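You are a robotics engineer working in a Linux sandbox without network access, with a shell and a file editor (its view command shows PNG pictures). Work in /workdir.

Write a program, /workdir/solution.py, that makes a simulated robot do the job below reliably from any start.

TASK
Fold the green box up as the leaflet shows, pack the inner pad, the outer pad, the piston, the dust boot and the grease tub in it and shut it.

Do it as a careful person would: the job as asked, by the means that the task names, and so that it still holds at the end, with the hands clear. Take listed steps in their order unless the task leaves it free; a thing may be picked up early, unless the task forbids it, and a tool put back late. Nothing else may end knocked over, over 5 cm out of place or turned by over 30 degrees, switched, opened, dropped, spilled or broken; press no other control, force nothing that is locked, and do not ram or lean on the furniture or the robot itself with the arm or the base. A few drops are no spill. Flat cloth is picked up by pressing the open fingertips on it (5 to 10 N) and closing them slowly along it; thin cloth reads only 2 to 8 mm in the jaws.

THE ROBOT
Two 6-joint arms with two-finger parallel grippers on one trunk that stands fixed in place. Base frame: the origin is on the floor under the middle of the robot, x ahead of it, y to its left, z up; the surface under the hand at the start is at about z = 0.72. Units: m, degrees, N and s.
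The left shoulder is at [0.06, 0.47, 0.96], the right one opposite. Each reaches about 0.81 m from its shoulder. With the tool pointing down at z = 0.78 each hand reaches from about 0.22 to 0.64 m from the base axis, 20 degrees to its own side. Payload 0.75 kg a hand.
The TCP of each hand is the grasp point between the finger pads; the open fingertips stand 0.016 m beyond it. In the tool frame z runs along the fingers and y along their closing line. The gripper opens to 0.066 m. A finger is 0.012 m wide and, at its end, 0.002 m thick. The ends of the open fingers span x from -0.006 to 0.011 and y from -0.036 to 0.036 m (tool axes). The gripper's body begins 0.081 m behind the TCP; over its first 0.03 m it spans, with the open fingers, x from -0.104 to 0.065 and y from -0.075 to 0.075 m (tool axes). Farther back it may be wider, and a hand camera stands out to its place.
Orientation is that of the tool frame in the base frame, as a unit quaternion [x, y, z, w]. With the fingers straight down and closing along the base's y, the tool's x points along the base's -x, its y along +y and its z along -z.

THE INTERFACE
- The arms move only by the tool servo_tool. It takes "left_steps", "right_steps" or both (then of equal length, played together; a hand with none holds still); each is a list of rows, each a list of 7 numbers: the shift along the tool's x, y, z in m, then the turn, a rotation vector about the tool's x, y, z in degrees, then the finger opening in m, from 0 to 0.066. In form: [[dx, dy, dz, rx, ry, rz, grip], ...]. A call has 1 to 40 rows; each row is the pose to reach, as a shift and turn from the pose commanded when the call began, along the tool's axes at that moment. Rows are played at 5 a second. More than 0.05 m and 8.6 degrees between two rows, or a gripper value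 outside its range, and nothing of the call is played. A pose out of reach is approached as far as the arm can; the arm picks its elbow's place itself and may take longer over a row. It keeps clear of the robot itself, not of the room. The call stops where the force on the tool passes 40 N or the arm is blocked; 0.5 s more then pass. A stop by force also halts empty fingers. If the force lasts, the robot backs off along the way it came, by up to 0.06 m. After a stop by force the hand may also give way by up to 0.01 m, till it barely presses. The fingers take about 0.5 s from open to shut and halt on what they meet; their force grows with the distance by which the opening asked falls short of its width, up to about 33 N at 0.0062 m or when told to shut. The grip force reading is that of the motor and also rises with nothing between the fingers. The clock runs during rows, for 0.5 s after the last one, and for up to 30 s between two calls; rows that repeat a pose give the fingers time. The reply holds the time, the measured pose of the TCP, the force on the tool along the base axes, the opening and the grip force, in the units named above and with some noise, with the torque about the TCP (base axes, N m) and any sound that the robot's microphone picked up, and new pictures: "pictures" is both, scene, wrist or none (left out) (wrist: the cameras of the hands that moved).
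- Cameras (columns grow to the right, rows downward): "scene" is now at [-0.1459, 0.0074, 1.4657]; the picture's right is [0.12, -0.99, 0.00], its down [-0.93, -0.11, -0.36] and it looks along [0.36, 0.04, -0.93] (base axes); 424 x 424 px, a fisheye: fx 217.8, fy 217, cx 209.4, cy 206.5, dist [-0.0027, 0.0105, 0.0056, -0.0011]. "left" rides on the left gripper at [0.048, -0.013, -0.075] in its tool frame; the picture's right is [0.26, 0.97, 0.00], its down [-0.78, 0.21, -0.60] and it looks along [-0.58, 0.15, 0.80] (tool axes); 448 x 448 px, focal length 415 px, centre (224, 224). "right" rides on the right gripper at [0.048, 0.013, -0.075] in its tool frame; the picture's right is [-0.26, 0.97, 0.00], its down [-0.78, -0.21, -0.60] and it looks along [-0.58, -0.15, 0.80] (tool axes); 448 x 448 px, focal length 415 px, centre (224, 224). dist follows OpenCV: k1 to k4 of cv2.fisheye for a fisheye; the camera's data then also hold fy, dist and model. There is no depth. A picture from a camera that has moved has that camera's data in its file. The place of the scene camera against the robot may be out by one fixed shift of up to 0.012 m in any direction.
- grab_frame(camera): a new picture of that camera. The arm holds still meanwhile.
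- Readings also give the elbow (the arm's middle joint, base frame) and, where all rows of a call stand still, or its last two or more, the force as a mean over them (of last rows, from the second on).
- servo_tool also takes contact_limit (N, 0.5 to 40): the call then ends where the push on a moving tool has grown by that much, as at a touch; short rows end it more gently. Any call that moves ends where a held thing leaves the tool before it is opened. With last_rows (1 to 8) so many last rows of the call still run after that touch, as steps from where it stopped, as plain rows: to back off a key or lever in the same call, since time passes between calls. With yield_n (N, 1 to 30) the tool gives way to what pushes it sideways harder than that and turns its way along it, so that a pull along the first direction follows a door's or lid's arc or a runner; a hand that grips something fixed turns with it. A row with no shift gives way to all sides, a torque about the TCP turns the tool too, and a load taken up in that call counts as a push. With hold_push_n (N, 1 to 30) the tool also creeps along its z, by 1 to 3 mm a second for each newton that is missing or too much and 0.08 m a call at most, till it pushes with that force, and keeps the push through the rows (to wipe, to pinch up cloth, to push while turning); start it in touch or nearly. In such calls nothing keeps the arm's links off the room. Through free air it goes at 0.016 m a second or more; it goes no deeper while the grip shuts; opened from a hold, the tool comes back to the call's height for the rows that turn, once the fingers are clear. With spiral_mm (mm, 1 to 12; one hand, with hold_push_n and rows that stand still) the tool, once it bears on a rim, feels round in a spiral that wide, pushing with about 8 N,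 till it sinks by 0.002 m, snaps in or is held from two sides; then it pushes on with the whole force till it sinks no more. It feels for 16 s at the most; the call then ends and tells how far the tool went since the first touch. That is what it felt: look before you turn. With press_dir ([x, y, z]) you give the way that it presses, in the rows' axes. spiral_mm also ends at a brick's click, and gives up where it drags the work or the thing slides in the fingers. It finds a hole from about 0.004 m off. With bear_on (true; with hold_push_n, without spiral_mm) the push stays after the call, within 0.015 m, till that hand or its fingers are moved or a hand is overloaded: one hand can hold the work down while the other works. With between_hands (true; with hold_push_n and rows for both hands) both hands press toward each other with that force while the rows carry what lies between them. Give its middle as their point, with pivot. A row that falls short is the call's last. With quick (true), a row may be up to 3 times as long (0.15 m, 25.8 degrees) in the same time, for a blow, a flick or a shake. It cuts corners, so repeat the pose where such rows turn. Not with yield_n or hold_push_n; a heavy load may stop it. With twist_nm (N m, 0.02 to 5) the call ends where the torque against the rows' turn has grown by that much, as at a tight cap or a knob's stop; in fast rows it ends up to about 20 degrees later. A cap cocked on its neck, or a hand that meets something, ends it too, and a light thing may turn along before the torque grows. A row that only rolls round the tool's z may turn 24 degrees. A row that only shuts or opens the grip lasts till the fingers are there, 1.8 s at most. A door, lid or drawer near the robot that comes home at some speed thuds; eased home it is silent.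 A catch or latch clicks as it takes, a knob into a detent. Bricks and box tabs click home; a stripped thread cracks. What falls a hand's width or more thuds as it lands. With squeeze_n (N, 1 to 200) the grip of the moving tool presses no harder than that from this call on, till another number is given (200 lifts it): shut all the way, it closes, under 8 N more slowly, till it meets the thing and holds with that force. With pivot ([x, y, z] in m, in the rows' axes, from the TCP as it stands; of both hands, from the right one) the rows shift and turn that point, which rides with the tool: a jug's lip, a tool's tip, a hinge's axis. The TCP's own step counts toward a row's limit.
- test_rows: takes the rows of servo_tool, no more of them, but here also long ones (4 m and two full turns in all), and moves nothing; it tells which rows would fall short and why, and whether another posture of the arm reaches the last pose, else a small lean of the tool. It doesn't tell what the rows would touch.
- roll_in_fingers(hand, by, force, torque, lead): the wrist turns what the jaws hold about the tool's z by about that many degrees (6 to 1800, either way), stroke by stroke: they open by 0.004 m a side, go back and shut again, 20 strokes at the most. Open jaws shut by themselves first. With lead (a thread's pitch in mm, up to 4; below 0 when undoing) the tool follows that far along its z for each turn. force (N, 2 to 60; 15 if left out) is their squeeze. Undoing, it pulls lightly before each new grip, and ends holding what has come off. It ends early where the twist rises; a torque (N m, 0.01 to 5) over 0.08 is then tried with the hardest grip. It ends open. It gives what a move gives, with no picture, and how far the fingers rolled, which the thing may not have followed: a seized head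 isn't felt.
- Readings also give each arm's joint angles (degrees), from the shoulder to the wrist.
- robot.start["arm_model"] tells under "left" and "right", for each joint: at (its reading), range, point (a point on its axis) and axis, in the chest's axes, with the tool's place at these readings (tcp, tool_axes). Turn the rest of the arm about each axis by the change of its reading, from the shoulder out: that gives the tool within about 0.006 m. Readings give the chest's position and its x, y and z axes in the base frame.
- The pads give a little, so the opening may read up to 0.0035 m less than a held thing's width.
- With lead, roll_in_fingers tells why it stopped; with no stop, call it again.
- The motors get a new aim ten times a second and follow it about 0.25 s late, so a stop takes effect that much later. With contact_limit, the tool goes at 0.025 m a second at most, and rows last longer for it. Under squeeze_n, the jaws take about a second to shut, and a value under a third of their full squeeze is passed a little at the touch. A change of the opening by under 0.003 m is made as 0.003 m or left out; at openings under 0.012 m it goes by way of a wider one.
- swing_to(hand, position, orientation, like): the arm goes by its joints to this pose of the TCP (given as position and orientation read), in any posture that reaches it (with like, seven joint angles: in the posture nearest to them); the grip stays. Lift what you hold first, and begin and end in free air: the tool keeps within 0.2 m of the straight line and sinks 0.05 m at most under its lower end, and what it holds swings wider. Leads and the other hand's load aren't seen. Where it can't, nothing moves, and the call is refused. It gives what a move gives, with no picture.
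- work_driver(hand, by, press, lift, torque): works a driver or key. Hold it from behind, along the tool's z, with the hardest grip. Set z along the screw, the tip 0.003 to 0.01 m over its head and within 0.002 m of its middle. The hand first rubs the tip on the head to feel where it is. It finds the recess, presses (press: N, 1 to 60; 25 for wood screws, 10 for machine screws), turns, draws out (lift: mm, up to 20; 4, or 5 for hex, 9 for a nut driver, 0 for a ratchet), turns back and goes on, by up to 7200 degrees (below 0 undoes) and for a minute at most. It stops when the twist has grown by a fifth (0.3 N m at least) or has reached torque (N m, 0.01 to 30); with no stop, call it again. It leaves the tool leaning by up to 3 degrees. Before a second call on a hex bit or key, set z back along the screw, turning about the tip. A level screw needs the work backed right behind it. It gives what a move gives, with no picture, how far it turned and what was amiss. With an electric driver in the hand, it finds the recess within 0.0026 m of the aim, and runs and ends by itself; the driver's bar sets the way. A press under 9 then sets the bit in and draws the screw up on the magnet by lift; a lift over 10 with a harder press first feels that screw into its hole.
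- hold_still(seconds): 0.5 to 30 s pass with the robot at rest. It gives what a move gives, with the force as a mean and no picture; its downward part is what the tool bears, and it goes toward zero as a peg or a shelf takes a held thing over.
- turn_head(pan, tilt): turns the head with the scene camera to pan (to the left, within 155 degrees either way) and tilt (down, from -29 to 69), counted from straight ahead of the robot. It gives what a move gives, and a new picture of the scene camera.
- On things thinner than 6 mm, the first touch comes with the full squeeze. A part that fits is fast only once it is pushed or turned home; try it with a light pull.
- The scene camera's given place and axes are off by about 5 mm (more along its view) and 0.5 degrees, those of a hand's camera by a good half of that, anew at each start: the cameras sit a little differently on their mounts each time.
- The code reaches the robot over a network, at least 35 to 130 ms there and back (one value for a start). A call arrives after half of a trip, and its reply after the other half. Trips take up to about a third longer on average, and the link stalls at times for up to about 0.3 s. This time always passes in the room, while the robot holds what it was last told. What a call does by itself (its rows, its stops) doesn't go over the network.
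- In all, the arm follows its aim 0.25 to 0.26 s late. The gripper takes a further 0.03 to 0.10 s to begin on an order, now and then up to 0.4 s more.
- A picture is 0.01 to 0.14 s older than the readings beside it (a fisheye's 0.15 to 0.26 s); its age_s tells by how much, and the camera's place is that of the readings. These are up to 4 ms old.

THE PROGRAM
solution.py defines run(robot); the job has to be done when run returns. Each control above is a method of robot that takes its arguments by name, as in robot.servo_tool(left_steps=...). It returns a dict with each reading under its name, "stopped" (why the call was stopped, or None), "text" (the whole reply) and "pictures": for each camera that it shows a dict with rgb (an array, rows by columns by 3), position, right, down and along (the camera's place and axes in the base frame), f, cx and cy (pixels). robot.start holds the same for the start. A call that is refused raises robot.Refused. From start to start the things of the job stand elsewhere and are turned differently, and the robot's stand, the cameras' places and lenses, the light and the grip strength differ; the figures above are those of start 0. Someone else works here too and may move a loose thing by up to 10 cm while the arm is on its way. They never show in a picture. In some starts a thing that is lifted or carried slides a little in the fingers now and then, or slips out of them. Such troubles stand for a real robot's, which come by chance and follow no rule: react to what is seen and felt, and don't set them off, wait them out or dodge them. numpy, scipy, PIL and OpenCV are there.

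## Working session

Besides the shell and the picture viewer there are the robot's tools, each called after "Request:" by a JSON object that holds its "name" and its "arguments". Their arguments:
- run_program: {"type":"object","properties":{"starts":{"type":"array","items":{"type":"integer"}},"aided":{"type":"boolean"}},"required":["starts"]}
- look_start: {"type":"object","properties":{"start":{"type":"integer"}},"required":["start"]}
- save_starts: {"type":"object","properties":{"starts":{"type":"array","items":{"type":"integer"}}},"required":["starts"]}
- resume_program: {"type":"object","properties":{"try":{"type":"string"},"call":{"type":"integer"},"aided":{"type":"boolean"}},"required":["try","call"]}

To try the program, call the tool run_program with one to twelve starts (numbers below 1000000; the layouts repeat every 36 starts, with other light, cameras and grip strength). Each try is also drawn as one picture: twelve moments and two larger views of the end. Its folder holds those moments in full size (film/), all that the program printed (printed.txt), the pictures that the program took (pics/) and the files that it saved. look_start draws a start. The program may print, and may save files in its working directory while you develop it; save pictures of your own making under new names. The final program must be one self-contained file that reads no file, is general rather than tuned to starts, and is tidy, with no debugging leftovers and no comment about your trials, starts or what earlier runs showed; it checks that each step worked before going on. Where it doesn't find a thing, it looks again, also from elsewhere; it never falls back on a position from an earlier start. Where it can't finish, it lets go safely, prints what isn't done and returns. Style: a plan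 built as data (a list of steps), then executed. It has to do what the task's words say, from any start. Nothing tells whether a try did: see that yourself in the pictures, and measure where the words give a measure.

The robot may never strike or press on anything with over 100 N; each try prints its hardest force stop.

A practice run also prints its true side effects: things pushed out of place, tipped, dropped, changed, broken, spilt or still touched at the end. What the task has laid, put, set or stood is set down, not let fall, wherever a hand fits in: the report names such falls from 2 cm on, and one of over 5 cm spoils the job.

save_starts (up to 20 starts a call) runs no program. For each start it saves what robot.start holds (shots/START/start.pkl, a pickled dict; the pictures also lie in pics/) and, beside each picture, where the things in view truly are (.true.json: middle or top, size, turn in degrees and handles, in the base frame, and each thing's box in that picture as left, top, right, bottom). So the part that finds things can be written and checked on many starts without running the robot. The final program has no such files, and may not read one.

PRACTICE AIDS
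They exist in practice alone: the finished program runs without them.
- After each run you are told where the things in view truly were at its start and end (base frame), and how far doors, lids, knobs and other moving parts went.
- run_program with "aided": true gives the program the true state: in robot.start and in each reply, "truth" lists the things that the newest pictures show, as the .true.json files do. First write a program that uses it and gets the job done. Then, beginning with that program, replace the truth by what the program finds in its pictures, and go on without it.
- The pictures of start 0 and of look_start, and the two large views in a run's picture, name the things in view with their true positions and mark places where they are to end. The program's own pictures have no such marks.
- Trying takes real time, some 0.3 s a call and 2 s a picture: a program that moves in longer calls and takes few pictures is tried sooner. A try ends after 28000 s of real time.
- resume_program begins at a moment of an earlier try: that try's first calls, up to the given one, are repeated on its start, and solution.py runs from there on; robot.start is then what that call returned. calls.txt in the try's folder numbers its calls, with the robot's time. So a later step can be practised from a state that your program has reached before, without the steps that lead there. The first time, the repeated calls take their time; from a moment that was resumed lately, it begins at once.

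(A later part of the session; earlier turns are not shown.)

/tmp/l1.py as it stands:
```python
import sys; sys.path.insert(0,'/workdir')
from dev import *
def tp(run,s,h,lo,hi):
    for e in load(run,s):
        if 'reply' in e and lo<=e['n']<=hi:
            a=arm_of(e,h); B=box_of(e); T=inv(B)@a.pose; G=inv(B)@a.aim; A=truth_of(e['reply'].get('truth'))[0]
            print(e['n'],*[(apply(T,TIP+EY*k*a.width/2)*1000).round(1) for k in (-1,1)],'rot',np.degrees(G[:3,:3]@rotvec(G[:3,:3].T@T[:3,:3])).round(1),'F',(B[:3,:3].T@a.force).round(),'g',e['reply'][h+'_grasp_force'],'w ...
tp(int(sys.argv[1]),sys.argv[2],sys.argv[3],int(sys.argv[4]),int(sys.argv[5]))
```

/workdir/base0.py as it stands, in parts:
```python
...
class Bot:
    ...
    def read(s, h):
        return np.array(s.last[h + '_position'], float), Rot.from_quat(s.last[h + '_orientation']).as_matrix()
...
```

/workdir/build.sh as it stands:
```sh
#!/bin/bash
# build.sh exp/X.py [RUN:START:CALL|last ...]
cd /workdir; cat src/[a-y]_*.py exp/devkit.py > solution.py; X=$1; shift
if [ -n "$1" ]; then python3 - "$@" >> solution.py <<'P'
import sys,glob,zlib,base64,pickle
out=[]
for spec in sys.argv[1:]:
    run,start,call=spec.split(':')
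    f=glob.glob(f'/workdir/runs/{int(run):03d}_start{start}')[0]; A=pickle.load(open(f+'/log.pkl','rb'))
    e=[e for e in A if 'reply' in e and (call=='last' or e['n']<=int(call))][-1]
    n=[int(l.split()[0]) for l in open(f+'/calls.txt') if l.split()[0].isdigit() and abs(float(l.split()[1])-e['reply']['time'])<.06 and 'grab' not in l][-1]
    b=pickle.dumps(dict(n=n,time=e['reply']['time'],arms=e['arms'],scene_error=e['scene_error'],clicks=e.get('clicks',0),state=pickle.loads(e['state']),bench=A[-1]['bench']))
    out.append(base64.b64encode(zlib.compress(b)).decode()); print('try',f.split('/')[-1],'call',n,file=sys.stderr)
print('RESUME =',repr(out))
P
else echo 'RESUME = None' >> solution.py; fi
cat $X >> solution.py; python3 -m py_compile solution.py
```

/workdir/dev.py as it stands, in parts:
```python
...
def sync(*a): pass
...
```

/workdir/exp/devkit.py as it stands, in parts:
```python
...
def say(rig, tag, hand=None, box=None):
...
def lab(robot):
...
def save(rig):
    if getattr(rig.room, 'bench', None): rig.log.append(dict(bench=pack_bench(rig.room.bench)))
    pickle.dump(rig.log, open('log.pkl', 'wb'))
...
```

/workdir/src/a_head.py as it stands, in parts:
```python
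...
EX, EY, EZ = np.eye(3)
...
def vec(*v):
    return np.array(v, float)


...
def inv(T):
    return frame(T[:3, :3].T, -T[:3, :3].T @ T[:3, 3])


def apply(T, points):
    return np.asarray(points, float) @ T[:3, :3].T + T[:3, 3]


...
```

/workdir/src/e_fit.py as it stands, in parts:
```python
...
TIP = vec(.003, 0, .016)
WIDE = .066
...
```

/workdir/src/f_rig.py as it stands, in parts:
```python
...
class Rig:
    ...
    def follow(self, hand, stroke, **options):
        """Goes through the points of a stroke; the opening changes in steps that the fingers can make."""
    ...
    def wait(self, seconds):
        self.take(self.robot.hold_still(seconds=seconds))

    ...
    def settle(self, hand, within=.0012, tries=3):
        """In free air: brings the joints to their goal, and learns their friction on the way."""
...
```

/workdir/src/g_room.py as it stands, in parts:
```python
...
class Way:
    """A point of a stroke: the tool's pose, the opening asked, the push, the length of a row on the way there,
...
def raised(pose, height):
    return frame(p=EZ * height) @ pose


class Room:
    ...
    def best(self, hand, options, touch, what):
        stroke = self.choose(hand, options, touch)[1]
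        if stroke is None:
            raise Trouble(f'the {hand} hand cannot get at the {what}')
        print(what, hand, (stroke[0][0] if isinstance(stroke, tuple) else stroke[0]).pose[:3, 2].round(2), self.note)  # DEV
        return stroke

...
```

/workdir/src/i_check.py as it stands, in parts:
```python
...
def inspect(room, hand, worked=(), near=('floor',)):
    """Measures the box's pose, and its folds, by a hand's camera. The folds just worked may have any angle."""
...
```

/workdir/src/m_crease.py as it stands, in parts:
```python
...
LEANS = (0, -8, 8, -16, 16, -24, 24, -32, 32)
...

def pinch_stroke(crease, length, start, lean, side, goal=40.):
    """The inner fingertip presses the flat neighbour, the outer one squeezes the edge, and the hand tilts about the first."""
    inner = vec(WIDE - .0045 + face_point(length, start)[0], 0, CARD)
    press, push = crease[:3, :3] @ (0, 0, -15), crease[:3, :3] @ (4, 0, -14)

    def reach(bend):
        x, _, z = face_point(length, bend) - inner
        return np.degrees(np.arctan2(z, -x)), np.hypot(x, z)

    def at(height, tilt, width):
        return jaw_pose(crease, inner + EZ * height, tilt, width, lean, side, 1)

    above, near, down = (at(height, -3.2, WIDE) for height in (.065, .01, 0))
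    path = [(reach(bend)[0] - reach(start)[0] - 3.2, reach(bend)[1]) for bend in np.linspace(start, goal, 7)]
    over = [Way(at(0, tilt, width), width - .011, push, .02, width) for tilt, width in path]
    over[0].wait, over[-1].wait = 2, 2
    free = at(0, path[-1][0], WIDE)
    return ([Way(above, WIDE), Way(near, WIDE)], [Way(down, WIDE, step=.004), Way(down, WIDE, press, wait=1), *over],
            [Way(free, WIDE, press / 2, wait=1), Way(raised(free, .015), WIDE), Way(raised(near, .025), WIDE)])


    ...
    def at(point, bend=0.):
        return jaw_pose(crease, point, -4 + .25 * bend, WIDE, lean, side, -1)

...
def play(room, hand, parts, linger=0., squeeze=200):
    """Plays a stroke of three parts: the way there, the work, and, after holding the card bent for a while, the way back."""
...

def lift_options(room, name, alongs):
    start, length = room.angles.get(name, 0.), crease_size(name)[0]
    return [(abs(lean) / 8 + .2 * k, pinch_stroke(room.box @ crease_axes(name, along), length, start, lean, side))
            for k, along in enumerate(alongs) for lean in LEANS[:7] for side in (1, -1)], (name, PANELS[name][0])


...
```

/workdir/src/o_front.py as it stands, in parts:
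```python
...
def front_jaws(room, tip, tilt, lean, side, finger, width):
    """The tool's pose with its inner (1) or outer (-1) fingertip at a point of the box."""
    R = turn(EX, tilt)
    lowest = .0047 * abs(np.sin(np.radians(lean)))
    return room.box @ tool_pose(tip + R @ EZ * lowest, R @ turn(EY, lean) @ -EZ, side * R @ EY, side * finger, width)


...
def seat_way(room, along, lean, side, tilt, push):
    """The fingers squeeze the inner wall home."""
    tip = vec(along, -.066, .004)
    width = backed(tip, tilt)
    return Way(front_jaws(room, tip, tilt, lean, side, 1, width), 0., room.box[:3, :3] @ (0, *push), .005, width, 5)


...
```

```bash
cd /workdir && sed -n 190,203p runs/066_start0/calls.txt | cut -c1-120; python3 /tmp/l1.py 66 0 left 196 201 sideL; grep -n '== 16' -A14 runs/066_start17/printed.txt | cut -c1-190; echo; grep -n '== 15' -A22 runs/066_start0/printed.txt | cut -c1-190;  grep -n '== 15' -A40 runs/066_start17/printed.txt | cut -c1-190 | grep 'roll\|pinch\|seat'
```

```text
190 347.1 s grab_frame
191 350.6 s servo_tool
192 354.3 s servo_tool
193 357.5 s servo_tool
194 357.6 s grab_frame
195 360.4 s servo_tool
196 363.9 s servo_tool
197 365.1 s servo_tool
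198 366.0 s servo_tool
199 366.9 s servo_tool
200 367.7 s servo_tool
201 371.6 s servo_tool
202 373.8 s servo_tool
203 375.2 s servo_tool
196 [-152.3   53.6   65.2] [-86.4  53.7  68.6] rot [0.3 0.2 0.1] F [-6. 10.  4.] g 0.1 w 66.0 66.0 {'sideL': 0.1}
197 [-152.4   50.4    8.9] [-86.5  50.7  12.6] rot [-0.1 -0.   0.3] F [ 2. -2.  4.] g 0.0 w 66.0 66.0 {'sideL': 0.1}
198 [-152.8   50.8    7.9] [-86.9  50.8  11.6] rot [ 0.  -0.   0.1] F [ 2. -3.  3.] g 0.0 w 66.0 66.0 {'sideL': 0.1}
199 [-155.1   50.5    9. ] [-89.2  49.8  12.7] rot [ 0.2  0.  -0.6] F [  6. -11.  -9.] g 0.1 w 66.0 66.0 {'sideL': 0.1}
200 [-155.    51.3    9.3] [-89.   51.1  12.6] rot [ 0.2  0.3 -0.1] F [  6. -12.  -8.] g 0.1 w 66.0 66.0 {'sideL': 0.1}
201 [-135.2   51.7   23.3] [-93.8  51.1   1.6] rot [ 0.3 -0.6 -0.9] F [-15.   7.  12.] g 0.1 w 46.8 47.5 {'sideL': 0.2}
236:== 16 fold the left lid wing up | call 512 t 994
237-box right [ 0.12  0.17 -0.98] cost 1.61 slack 15 gap 18 q [63. 49. 63. -3. 56. 10.]
238-box left [ 0.  0. -1.] cost 0.00 slack 20 gap 34 q [ 41.  19. 118.  -0.  41.  -5.]
239-head 0.57 107 106 0.91 10
240-fold the left lid wing up: the box has been moved
241-head 0.83 211 209 0.93 2
242-520  fit 154 0.78 moved 6 4 -0.4 err -5 2 0.2  
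243-box right [ 0.12  0.17 -0.98] cost 1.61 slack 15 gap 17 q [63. 48. 64. -3. 55. 10.]
244-box left [ 0.  0. -1.] cost 0.00 slack 20 gap 33 q [ 41.  19. 118.  -0.  41.  -5.]
245-head 0.57 102 107 0.81 8
246-slide {'left': [1.0, -1.0], 'right': [-1.0, 3.0]}
247-slide {'left': [-0.0, 0.0], 'right': [-1.0, 4.0]}
248-slide {'left': [-0.0, 0.0], 'right': [-1.0, 3.0]}
249-532  fit 145 0.87 moved -8 24 -0.5 err -4 4 0.1  
250-box right [ 0.  0. -1.] cost 1.20 slack 21 gap 27 q [50. 42. 76. -1. 62.  3.]

235:== 15 fold the front wall up and roll the inner wall over | call 516 t 1063
236-floor left [-0.   -0.56 -0.83] cost 0.01 slack 15 gap 22 q [ 42.  24. 118.  60.  27. -13.]
237-head 0.71 179 177 0.94 3
238-inner wall right [ 0.    0.07 -1.  ] cost 0.03 slack 22 gap 54 q [55. 32. 93. -1. 50. 54.]
239-525 work       tip 1 -119 38.9 miss 0.9 3.3 3.3 F -9 -26 11 w 66.0 g 0 | fearR 86.6 inner 38.2 sideR 91.8 top 27.3 | 337 58 721 y0 t0
240-528  fit 134 0.85 moved 3 -2 0.0 err -5 1 -0.1 top 16(9) 57/62 inner 5(14)
241-front wall right [ 0.    0.59 -0.81] cost 0.04 slack 15 gap 16 q [ 41.  22. 120.  61.  28. -13.]
242-534  fit 116 0.74 moved 1 1 -0.0 err -5 2 -0.2 front 33(32) 62/76 top 16(11) 38/50 inner 7(16)
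243-inner wall right [ 0.    0.57 -0.82] cost 1.63 slack 9 gap 11 q [ 40.  18. 126.  64.  27. -18.]
244-stopped: stopped in row 39 (right hand): the held thing left the tool; the commanded pose is now the measured one []
245-stopped: stopped in row 1 (right hand): the held thing left the tool; the commanded pose is now the measured one []
246-538 roll       tip -18 -64 9.0 miss 1.7 1.7 -0.5 F 8 11 4 w 33.5 g 3 | fearL 90.4 fearR 90.3 front 90.5 inner 56.9 sideL 90.1 top 97.1 | 338 58 721 y0 t0
247-542 pinch      tip -17 -72 10.2 miss 2.6 0.1 5.7 F 6 9 0 w 8.6 g 33 | fearL 89.9 inner 111.7 top 68.3 | 339 60 721 y0 t0
248-545  fit 21 0.88 moved 1 2 0.0 err -5 8 0.1 top -0(53) 0/3 inner 107(66)
249-head 0.57 62 63 0.48 2
250-548  fit 60 0.85 moved 1 1 0.5 err -5 -1 0.3 top 0(-99) 0/3 inner 107(66) front 90(52)
251-head 0.61 74 90 0.62 32
252-551  fit 100 0.52 moved 3 9 0.3 err -6 -23 -0.0 top 75(-99) 47/68 inner 106(66) front 88(52)
253-head 0.42 12 53 0.70 33
254-554  fit 72 0.87 moved 7 1 0.6 err -4 3 0.7 top 14(53) 3/4 sideR 93(90) inner 107(66) front 89(52)
255-head 0.62 75 102 0.64 33
256-fold the front wall up and roll the inner wall over: the box does not look as it should
257-head 0.85 130 152 0.60 3
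211:== 15 fold the front wall up and roll the inner wall over | call 459 t 877
222-483 roll       tip -18 -65 12.4 miss 2.1 0.6 2.9 F -7 -19 10 w 33.8 g 3 | fearL 90.4 front 90.5 inner 54.5 sideL 90.8 top 97.8 | 332 58 721 y-1 t0
223-487 pinch      tip -16 -74 13.3 miss 3.6 -1.5 8.7 F 2 1 7 w 9.1 g 17 | fearR 90.0 inner 109.3 top 70.8 | 333 58 721 y-1 t0
228-499 seat       tip -0 -74 19.3 miss -0.3 -1.0 -0.7 F 0 1 6 w 10.3 g 11 | fearL 89.6 front 90.0 inner 108.7 sideR 89.7 top 69.4 | 333 57 721 y-1 t0
229-500 seat       tip -0 -74 19.3 miss -0.2 -1.0 -0.7 F -0 -2 6 w 10.3 g 10 |  | 333 57 721 y-1 t0
230-501 seat       tip -0 -74 18.1 miss -0.1 -1.0 -1.9 F -2 -2 10 w 10.3 g 10 | sideR 89.1 | 333 57 721 y-1 t0
231-502 seat       tip -0 -75 15.7 miss -0.2 -1.5 -4.3 F -4 -9 13 w 9.9 g 10 |  | 333 57 721 y-1 t0
232-503 seat       tip -0 -75 15.7 miss -0.1 -1.8 -4.3 F -2 -4 2 w 8.7 g 15 | sideR 88.5 top 71.7 | 333 57 721 y-1 t0
233-504 seat       tip -0 -75 15.6 miss -0.1 -1.8 -4.4 F -3 -5 11 w 8.7 g 16 | inner 107.8 top 72.4 | 333 57 721 y-1 t0
234-505 seat       tip -0 -75 14.8 miss -0.2 -1.7 -5.2 F 4 7 20 w 8.7 g 15 | inner 101.0 top 79.5 | 333 57 721 y-1 t0 heard=click, click
```

```bash
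cd /workdir && cp -r src old/src_ctx10 && python3 - <<'E'
import re
p='src/m_crease.py'; s=open(p).read()
s=s.replace('def pinch_stroke(crease, length, start, lean, side, goal=40.):','def pinch_stroke(crease, length, start, lean, side, level, goal=40.):')
s=s.replace('at(height, -3.2, WIDE)','at(height, level, WIDE)').replace('reach(start)[0] - 3.2,','reach(start)[0] + level,')
s=s.replace('def lift_options(room, name, alongs):','def lift_options(room, name, alongs, level=-2.):').replace('length, start, lean, side))\n            for k, along in enumerate(alongs) for lean in LEANS[:7]','length, start, lean, side, level))\n            for k, along in enumerate(alongs) for lean in LEANS[:7]')
open(p,'w').write(s)
E
cat > exp/h1.py <<'E'
def tips2(rig, room, tag, hand):
    a = rig.arm[hand]; T = inv(room.box) @ a.pose
    say(rig, tag + ' ' + ' '.join('%.1f/%.1f' % tuple(apply(T, TIP + EY * k * a.width / 2)[[0, 2]] * 1000) for k in (-1, 1)), hand, room.box)
def pinch_test(rig, room, name, alongs):
    for press in (15, 22):
        for level in (-4, -3, -2, -1, 0):
            toward, work, back = room.best('left', *lift_options(room, name, alongs, level), name)
            rig.follow('left', toward[1:]); rig.settle('left')
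            work[1].force = work[1].force * press / 15; work[2].force = work[2].force * press / 15; work[2].wait = 5
            rig.follow('left', work[:2], squeeze_n=10); tips2(rig, room, f'L{level} P{press} down', 'left')
            rig.follow('left', work[2:3]); tips2(rig, room, '     shut', 'left')
            rig.follow('left', [Way(work[2].pose, WIDE, work[1].force / 2, wait=2), Way(raised(work[2].pose, .015), WIDE)])
    for level in (-2,):
        play(room, 'left', room.best('left', *lift_options(room, name, alongs, level), name), squeeze=10)
        inspect(room, 'left', (name,))
def seat_test(rig, room):
    along, lean = -.02, 0
    a = rig.arm['right']; T = inv(room.box) @ a.aim; side = np.sign(T[1, 1]); lean = -np.degrees(np.arcsin(T[0, 2])); along = apply(T, TIP)[0]
    print('side', side, 'lean', lean, 'along', along)
    def way(tilt, push, z=.004, wait=5):
        w = seat_way(room, along, lean, side, tilt, push); w.pose = raised(w.pose, z - .004); w.wait = wait; return w
    rig.follow('right', [way(-12, (2, -3))]); sync(rig, room, 'pinch', 'right')
    for k in range(3): rig.wait(3); sync(rig, room, 'wait', 'right')
    def mid(tilt, push, z, wait=4):
        return Way(front_jaws(room, vec(along, -.0733, z), tilt, lean, side, 0, 0), 0., -EZ * push, .005, wait=wait)
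    for tag, w, s in (('14/8', mid(-8, 8, .008), 14), ('14/16', mid(-4, 16, .008), 14), ('14/24', mid(-5, 24, .008), 14)):
        if rig.clicks < 2: rig.follow('right', [w], squeeze_n=s); sync(rig, room, tag, 'right')
    for s in (14, 20, 9):
        if rig.clicks < 2:
            rig.follow('right', [mid(-3, 0, .01), mid(4, 0, .026)], squeeze_n=7); sync(rig, room, 'up', 'right')
            rig.follow('right', [mid(4, 0, .026), mid(4, 12, .024), mid(-5, 24, .02)], squeeze_n=s); sync(rig, room, f'shear {s}', 'right')
    rig.follow('right', [Way(a.pose, .03, wait=2), Way(raised(a.pose, .08), .03)], squeeze_n=200); sync(rig, room, 'off', 'right')
def run(robot):
    rig, room = lab(robot)
    try:
        if room.step == 8: pinch_test(rig, room, 'sideL', (.05, .03))
        if room.step == 16: pinch_test(rig, room, 'wingL', (.03, .015))
        if room.step == 15: seat_test(rig, room)
    except Exception as e:
        import traceback; traceback.print_exc()
    save(rig)
E
grep -n 'roll \|pinch ' runs/066_start7/printed.txt | cut -c1-170; grep -n '^wingL left' -B3 -A2 runs/066_start17/printed.txt | head -8 | cut -c1-150
```

```text
232:== 15 fold the front wall up and roll the inner wall over | call 497 t 1006
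242:518 roll       tip -19 -66 11.7 miss 0.9 0.4 2.2 F -4 -16 10 w 32.6 g 6 | fearL 90.5 fearR 90.4 front 90.5 inner 55.0 sideL 91.4 sideR 91.4 top 98.4 | 326 58 721 y-1 
243:522 pinch      tip -18 -73 12.9 miss 1.9 -1.1 8.4 F 3 4 6 w 9.0 g 23 | fearL 90.0 inner 110.3 top 69.8 | 327 59 721 y0 t0
252:fold the front wall up and roll the inner wall over: the box does not look as it should
288:fold the front wall up and roll the inner wall over: the box does not look as it should
377:fold the front wall up and roll the inner wall over: the tabs have not clicked
414:fold the front wall up and roll the inner wall over: the box does not look as it should
257-pair cost 3.48
258-lid right [-0.    0.62 -0.79] cost 0.84 slack 10 gap 18 q [51. 52. 65. 37. 38. 28.]
259-head 0.82 189 189 0.94 1
260:wingL left [ 0.06 -0.14 -0.99] cost 1.22 slack 13 gap 13 q [ 55.  21. 115.   3.  33. 142.]
261-551 work       tip -104 226 12.2 miss -2.4 0.4 -2.7 F -15 7 14 w 47.9 g 0 | bearR 89.5 flap 0.5 | 400 -98 722 y0 t0
262-554  fit 139 0.90 moved 1 -0 -0.2 err -4 3 0.4 wingL 1(1) 41/43 
263:wingL left [ 0.06 -0.14 -0.99] cost 1.09 slack 14 gap 13 q [ 55.  22. 115.   3.  33. 142.]
264-560 work       tip -102 226 11.4 miss -0.3 0.2 -3.2 F -13 5 12 w 45.2 g 0 | inner 99.8 | 400 -99 722 y-1 t0
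```

```bash
cd /workdir && python3 /tmp/l1.py 66 17 left 544 551 wingL | cut -c1-110; ./build.sh exp/h1.py 66:0:196 66:0:538 66:7:518 66:17:547
```

```text
545 [-68.4 531.  313.8] [-67.9 597.1 313.4] rot [-0.3 -0.4 -0.4] F [12. -1.  3.] g 0.1 w 66.1 66.0 {}
546 [-70.2 531.7 313.2] [-69.8 597.8 312.7] rot [-0.4 -0.2 -0.3] F [ 9. -1.  0.] g 0.0 w 66.1 66.0 {'wingL': 0
548 [-70.4 531.7 313.2] [-70.1 597.8 312.7] rot [-0.4 -0.2 -0.3] F [ 8. -1. -0.] g 0.1 w 66.1 66.0 {'wingL': 0
549 [-75.1 227.1  68.7] [-141.1  227.    65.4] rot [-0.   0.4  0.1] F [ 2. -3.  6.] g 0.1 w 66.1 66.0 {'wingL'
550 [-75.9 226.7  13.5] [-141.9  226.2   10.3] rot [0.  0.4 0.4] F [ 0. -2.  5.] g 0.2 w 66.1 66.0 {'wingL': 0
551 [-82.2 226.1   2.9] [-126.4  226.6   21.5] rot [ 0.3 -0.1 -0.8] F [-15.   7.  14.] g 0.1 w 47.9 46.9 {'win
try 066_start0 call 196
try 066_start0 call 538
try 066_start7 call 518
try 066_start17 call 546
```

```bash
cd /workdir && ./build.sh exp/h1.py 66:0:196 66:0:538 66:7:518 66:17:549
```

```text
try 066_start0 call 196
try 066_start0 call 538
try 066_start7 call 518
try 066_start17 call 549
```

Request:
{"name": "resume_program", "arguments": {"try": "066_start0", "call": 196, "aided": true}}

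```text
start 0: the program ran to its end; ended at 458 s after 67 calls; force stops 0; side effects: pad box is still touched; picture: runs/067_start0/film.png
truly, at the start (base frame, m): green box middle [0.376, 0.179, 0.721], turned -1.0 degrees; inner pad middle [0.486, -0.064, 0.728], turned 117.0 degrees; green box inside top [0.376, 0.181, 0.723], turned -1.0 degrees; outer pad middle [0.583, -0.132, 0.728], turned 77.0 degrees; piston middle [0.508, -0.175, 0.733], turned 29.0 degrees; dust boot middle [0.361, -0.133, 0.728], turned -50.0 degrees; grease tub middle [0.39, -0.053, 0.732], turned -138.0 degrees; green box left side middle [0.251, 0.18, 0.721], turned to 0.0 degrees (shut 90.0, open 0.0); green box front wall middle [0.375, 0.078, 0.721], turned to -0.0 degrees (shut 90.0, open 0.0); green box left front ear middle [0.25, 0.078, 0.721], turned to -0.0 degrees (shut 90.0, open 0.0); green box wall top middle [0.375, 0.051, 0.721], turned to -0.0 degrees (shut 90.0, open 0.0); green box inner wall middle [0.374, 0.024, 0.721], turned to -0.0 degrees (shut 90.0, open 0.0); green box back wall middle [0.378, 0.28, 0.721], turned to -0.0 degrees (shut 90.0, open 0.0); green box left back ear middle [0.252, 0.281, 0.721], turned to 0.0 degrees (shut 90.0, open 0.0); coolant outlet middle [0.283, -0.273, 0.749], turned -90.0 degrees; green box right side middle [0.502, 0.177, 0.721], turned to 0.0 degrees (shut 90.0, open 0.0)
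truly, at the end (base frame, m): green box middle [0.432, 0.055, 0.721], turned -1.0 degrees; inner pad middle [0.536, -0.25, 0.728], turned 60.0 degrees; green box inside top [0.432, 0.057, 0.723], turned -1.0 degrees; piston middle [0.56, -0.334, 0.733], turned 118.0 degrees; dust boot middle [0.423, -0.406, 0.728], turned -81.0 degrees; grease tub middle [0.508, -0.382, 0.732], turned -168.0 degrees; green box front wall middle [0.43, -0.046, 0.722], turned to 0.4 degrees (shut 90.0, open 0.0); green box wall top middle [0.429, -0.073, 0.722], turned to -0.1 degrees (shut 90.0, open 0.0); green box inner wall middle [0.428, -0.1, 0.722], turned to 0.1 degrees (shut 90.0, open 0.0); green box right side middle [0.533, 0.053, 0.746], turned to 90.4 degrees (shut 90.0, open 0.0); green box left front ear middle [0.305, -0.045, 0.726], turned to 0.0 degrees (shut 90.0, open 0.0); green box left side middle [0.307, 0.057, 0.726], turned to 10.6 degrees (shut 90.0, open 0.0); green box back wall middle [0.434, 0.156, 0.722], turned to 0.1 degrees (shut 90.0, open 0.0); green box left back ear middle [0.309, 0.158, 0.726], turned to 0.2 degrees (shut 90.0, open 0.0); green box lid middle [0.436, 0.251, 0.722], turned to -0.2 degrees (shut 90.0, open 0.0); green box left lid wing middle [0.321, 0.257, 0.722], turned to 0.2 degrees (shut 90.0, open 0.0)
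truly, parts that move: green box left side turns from 90 (shut) to 0 (open) degrees: 0 at the start, 0 to 32.9 on the way, 10.6 at the end; green box front wall turns from 90 (shut) to 0 (open) degrees: -0 at the start, -0 to 0.4 on the way, 0.4 at the end; green box left front ear turns from 90 (shut) to 0 (open) degrees: -0 at the start, -0 to -0 on the way, 0 at the end; green box wall top turns from 90 (shut) to 0 (open) degrees: -0 at the start, -0.2 to -0 on the way, -0.1 at the end; green box inner wall turns from 90 (shut) to 0 (open) degrees: -0 at the start, -0 to 0.2 on the way, 0.1 at the end; green box back wall turns from 90 (shut) to 0 (open) degrees: -0 at the start, -0.1 to 0.2 on the way, 0.1 at the end; green box left back ear turns from 90 (shut) to 0 (open) degrees: 0 at the start, 0 to 0.2 on the way, 0.2 at the end; green box right side turns from 90 (shut) to 0 (open) degrees: 0 at the start, 0 to 158.6 on the way, 90.4 at the end
.02  0.   -1.  ] cost 0.12 slack 20 gap 35 q [ 58.  29. 100.  -4.  49. 149.]
220 L-1 P15 down -88.0/1.0 -153.8/0.1 tip -121 53 0.6 miss -0.2 3.1 -1.9 F -2 2 16 w 65.8 g 0 |  | 427 58 721 y0 t0
221      shut -88.0/1.2 -148.1/0.2 tip -118 53 0.7 miss 0.4 3.4 -1.8 F -12 10 16 w 60.1 g 8 |  | 427 58 721 y0 t0
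sideL left [ 0.  0. -1.] cost 0.00 slack 20 gap 37 q [ 57.  29. 100.  -3.  49. 147.]
226 L0 P15 down -87.6/1.1 -153.4/1.2 tip -120 50 1.2 miss 0.2 0.5 -1.8 F -8 11 16 w 65.8 g 0 |  | 427 57 721 y0 t0
227      shut -87.6/1.1 -147.4/1.0 tip -117 51 1.1 miss 1.0 0.7 -1.9 F -7 6 13 w 59.8 g 8 |  | 427 57 721 y0 t0
sideL left [ 0.07  0.   -1.  ] cost 0.00 slack 22 gap 30 q [ 59.  28. 102.  -7.  46. 152.]
231 L-4 P22 down -88.9/2.6 -154.6/-1.8 tip -122 51 0.4 miss -1.1 1.3 -0.3 F -3 9 25 w 65.8 g 0 |  | 427 57 721 y0 t0
232      shut -98.8/1.3 -154.3/-1.8 tip -127 51 -0.3 miss -8.1 0.9 -1.1 F -18 9 27 w 55.6 g 8 |  | 427 57 721 y0 t0
sideL left [ 0.05  0.   -1.  ] cost 0.00 slack 21 gap 31 q [ 58.  29. 101.  -6.  47. 151.]
236 L-3 P22 down -87.7/1.6 -153.5/-1.6 tip -121 51 0.0 miss 0.1 1.0 -1.3 F -4 7 21 w 65.8 g 0 |  | 427 57 721 y0 t0
237      shut -91.0/1.1 -147.3/-1.6 tip -119 51 -0.3 miss -0.7 1.2 -1.6 F -6 -3 21 w 56.4 g 9 |  | 427 57 721 y0 t0
sideL left [ 0.03  0.   -1.  ] cost 0.00 slack 21 gap 33 q [ 58.  29. 101.  -5.  48. 150.]
241 L-2 P22 down -88.6/1.0 -154.1/-1.0 tip -121 51 0.0 miss -0.7 1.2 -1.8 F -3 2 23 w 65.5 g 0 |  | 428 57 721 y0 t0
242      shut -88.6/1.0 -145.8/-1.1 tip -117 51 -0.0 miss 1.3 1.5 -2.0 F -6 4 21 w 57.2 g 9 |  | 428 57 721 y0 t0
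sideL left [ 0.02  0.   -1.  ] cost 0.00 slack 20 gap 35 q [ 58.  29. 100.  -4.  49. 149.]
246 L-1 P22 down -87.6/0.9 -152.9/-0.1 tip -120 50 0.4 miss 0.4 -0.3 -2.0 F -1 -1 26 w 65.3 g 0 |  | 429 56 721 y0 t0
247      shut -87.7/1.0 -144.9/-0.1 tip -116 50 0.5 miss 2.2 0.1 -2.0 F -11 9 19 w 57.2 g 9 | sideL 0.5 | 429 56 721 y0 t0
sideL left [ 0.  0. -1.] cost 0.00 slack 20 gap 37 q [ 57.  29. 100.  -3.  49. 147.]
253 L0 P22 down -89.8/1.1 -155.6/0.9 tip -123 52 1.0 miss -2.0 1.6 -2.0 F 5 -6 26 w 65.8 g 0 |  | 430 56 721 y-1 t0
254      shut -89.7/1.0 -143.8/0.7 tip -117 52 0.9 miss 1.7 1.9 -2.1 F -12 9 20 w 54.1 g 9 |  | 430 56 721 y-1 t0
sideL left [ 0.03  0.   -1.  ] cost 0.00 slack 21 gap 33 q [ 58.  29. 101.  -5.  48. 150.]
260 work       tip -113 50 13.9 miss 0.4 0.1 -3.5 F -15 8 12 w 48.9 g 4 | sideL 32.9 | 431 55 721 y-1 t0
263  fit 152 0.93 moved 8 -6 -1.5 err -5 0 0.3 sideL 10(11) 103/114
```

Request:
{"name": "resume_program", "arguments": {"try": "066_start0", "call": 538, "aided": true}}

```text
start 0: the program ran to its end; ended at 1136 s after 8 calls; force stops 3, the hardest at 40 N; side effects: pad box is still touched; pad box inner is still touched; picture: runs/068_start0/film.png
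truly, at the start (base frame, m): green box middle [0.376, 0.179, 0.721], turned -1.0 degrees; inner pad middle [0.486, -0.064, 0.728], turned 117.0 degrees; green box inside top [0.376, 0.181, 0.723], turned -1.0 degrees; outer pad middle [0.583, -0.132, 0.728], turned 77.0 degrees; piston middle [0.508, -0.175, 0.733], turned 29.0 degrees; dust boot middle [0.361, -0.133, 0.728], turned -50.0 degrees; grease tub middle [0.39, -0.053, 0.732], turned -138.0 degrees; green box left side middle [0.251, 0.18, 0.721], turned to 0.0 degrees (shut 90.0, open 0.0); green box front wall middle [0.375, 0.078, 0.721], turned to -0.0 degrees (shut 90.0, open 0.0); green box left front ear middle [0.25, 0.078, 0.721], turned to -0.0 degrees (shut 90.0, open 0.0); green box wall top middle [0.375, 0.051, 0.721], turned to -0.0 degrees (shut 90.0, open 0.0); green box inner wall middle [0.374, 0.024, 0.721], turned to -0.0 degrees (shut 90.0, open 0.0); green box back wall middle [0.378, 0.28, 0.721], turned to -0.0 degrees (shut 90.0, open 0.0); green box left back ear middle [0.252, 0.281, 0.721], turned to 0.0 degrees (shut 90.0, open 0.0); coolant outlet middle [0.283, -0.273, 0.749], turned -90.0 degrees; green box right side middle [0.502, 0.177, 0.721], turned to 0.0 degrees (shut 90.0, open 0.0)
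truly, at the end (base frame, m): green box middle [0.339, 0.058, 0.722], turned 0.0 degrees; green box inside top [0.339, 0.06, 0.723], turned 0.0 degrees; outer pad middle [0.583, -0.132, 0.728], turned 77.0 degrees; green box front wall middle [0.339, -0.018, 0.746], turned to 89.6 degrees (shut 90.0, open 0.0); green box inner wall middle [0.339, -0.012, 0.747], turned to 100.3 degrees (shut 90.0, open 0.0); green box wall top middle [0.339, -0.015, 0.77], turned to 79.6 degrees (shut 90.0, open 0.0); green box back wall middle [0.339, 0.159, 0.721], turned to 0.1 degrees (shut 90.0, open 0.0); green box left side middle [0.237, 0.058, 0.746], turned to 90.0 degrees (shut 90.0, open 0.0); green box right side middle [0.44, 0.058, 0.746], turned to 90.0 degrees (shut 90.0, open 0.0); green box lid middle [0.338, 0.255, 0.722], turned to -0.0 degrees (shut 90.0, open 0.0); green box left lid wing middle [0.223, 0.258, 0.722], turned to 0.4 degrees (shut 90.0, open 0.0); green box lid flap middle [0.338, 0.346, 0.722], turned to 0.2 degrees (shut 90.0, open 0.0); coolant outlet middle [0.283, -0.273, 0.749], turned -90.0 degrees; leaflet middle [0.722, 0.201, 0.853], turned -83.0 degrees; new thermostat middle [0.368, -0.443, 0.745], turned -90.0 degrees
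truly, parts that move: green box left side turns from 90 (shut) to 0 (open) degrees: 0 at the start, 0 to 149.4 on the way, 90 at the end; green box front wall turns from 90 (shut) to 0 (open) degrees: -0 at the start, -0.1 to 90.5 on the way, 89.6 at the end; green box left front ear turns from 90 (shut) to 0 (open) degrees: -0 at the start, -39.4 to 172 on the way, 89.6 at the end; green box wall top turns from 90 (shut) to 0 (open) degrees: -0 at the start, -0 to 79.6 on the way, 79.6 at the end; green box inner wall turns from 90 (shut) to 0 (open) degrees: -0 at the start, -0 to 111.1 on the way, 100.3 at the end; green box back wall turns from 90 (shut) to 0 (open) degrees: -0 at the start, -0 to 0.7 on the way, 0.1 at the end; green box left back ear turns from 90 (shut) to 0 (open) degrees: 0 at the start, -39.4 to 172 on the way, 87.5 at the end; green box right side turns from 90 (shut) to 0 (open) degrees: 0 at the start, 0 to 91.9 on the way, 90 at the end
side 1.0 lean 3.0006139604720963e-15 along -0.019999999999999848
539 pinch      tip -18 -74 10.5 miss 2.0 0.5 4.7 F 9 15 1 w 11.7 g 33 | bearL 87.5 bearR 86.6 fearL 90.0 front 90.5 inner 110.4 sideL 90.1 sideR 90.1 | 339 59 721 y0 t0
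540 wait       tip -18 -74 10.6 miss 2.0 0.5 4.8 F 8 9 -0 w 11.7 g 33 |  | 339 59 722 y0 t0
541 wait       tip -18 -73 11.2 miss 2.0 0.8 5.4 F 6 5 1 w 11.4 g 33 | back 0.5 | 339 59 722 y0 t0
542 wait       tip -18 -73 11.7 miss 2.0 0.8 5.9 F 3 3 2 w 11.4 g 32 | inner 111.1 | 339 59 722 y0 t0
543 14/8       tip -18 -73 10.0 miss 2.0 0.6 2.0 F 11 17 0 w 9.9 g 13 | inner 109.3 | 339 59 721 y0 t0
544 14/16      tip -18 -73 9.4 miss 2.1 0.8 1.4 F 12 21 3 w 9.1 g 12 | front 90.0 inner 107.7 | 339 59 721 y0 t0
545 14/24      tip -19 -72 4.0 miss 1.2 0.8 -4.0 F -3 -9 18 w 9.1 g 13 | front 90.5 inner 100.9 | 339 59 721 y0 t0 heard=click, click
stopped: stopped in row 2 (right hand): the force on the tool passed its limit at 40 N (the readings are from after the stop); the commanded pose is now the measured one []
546 off        tip -19 -77 3.5 miss 0.0 0.0 0.0 F 2 6 -5 w 17.4 g 0 | front 89.6 | 339 58 722 y0 t0
```

```bash
cd /workdir && grep 'P15' -A1 runs/067_start0/printed.txt | cut -c1-130
```

```text
199 L-4 P15 down -154.5/-1.4 -88.8/3.1 tip -122 51 0.8 miss -1.0 0.7 0.1 F -3 8 20 w 65.8 g 0 | fearR -34.1 sideR 90.7 | 426 58 72
200      shut -154.1/-1.5 -100.1/1.5 tip -127 51 0.0 miss -8.7 0.6 -0.8 F -18 13 24 w 54.1 g 6 |  | 426 58 721 y1 t0
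--
206 L-3 P15 down -153.3/-1.5 -87.6/2.1 tip -120 49 0.3 miss 0.2 -0.9 -1.0 F 1 -1 20 w 65.8 g 0 |  | 426 58 721 y1 t0
207      shut -150.6/-1.5 -95.5/1.0 tip -123 50 -0.2 miss -4.6 -0.5 -1.6 F -12 6 16 w 55.1 g 5 |  | 426 58 721 y1 t0
--
213 L-2 P15 down -154.0/-1.0 -88.5/0.9 tip -121 52 -0.1 miss -0.6 2.4 -1.9 F -3 4 18 w 65.5 g 0 |  | 426 58 721 y0 t0
214      shut -147.9/-0.9 -88.6/1.0 tip -118 53 0.0 miss 0.2 2.7 -1.9 F -11 11 16 w 59.3 g 8 |  | 426 58 721 y0 t0
--
220 L-1 P15 down -88.0/1.0 -153.8/0.1 tip -121 53 0.6 miss -0.2 3.1 -1.9 F -2 2 16 w 65.8 g 0 |  | 427 58 721 y0 t0
221      shut -88.0/1.2 -148.1/0.2 tip -118 53 0.7 miss 0.4 3.4 -1.8 F -12 10 16 w 60.1 g 8 |  | 427 58 721 y0 t0
--
226 L0 P15 down -87.6/1.1 -153.4/1.2 tip -120 50 1.2 miss 0.2 0.5 -1.8 F -8 11 16 w 65.8 g 0 |  | 427 57 721 y0 t0
227      shut -87.6/1.1 -147.4/1.0 tip -117 51 1.1 miss 1.0 0.7 -1.9 F -7 6 13 w 59.8 g 8 |  | 427 57 721 y0 t0
```

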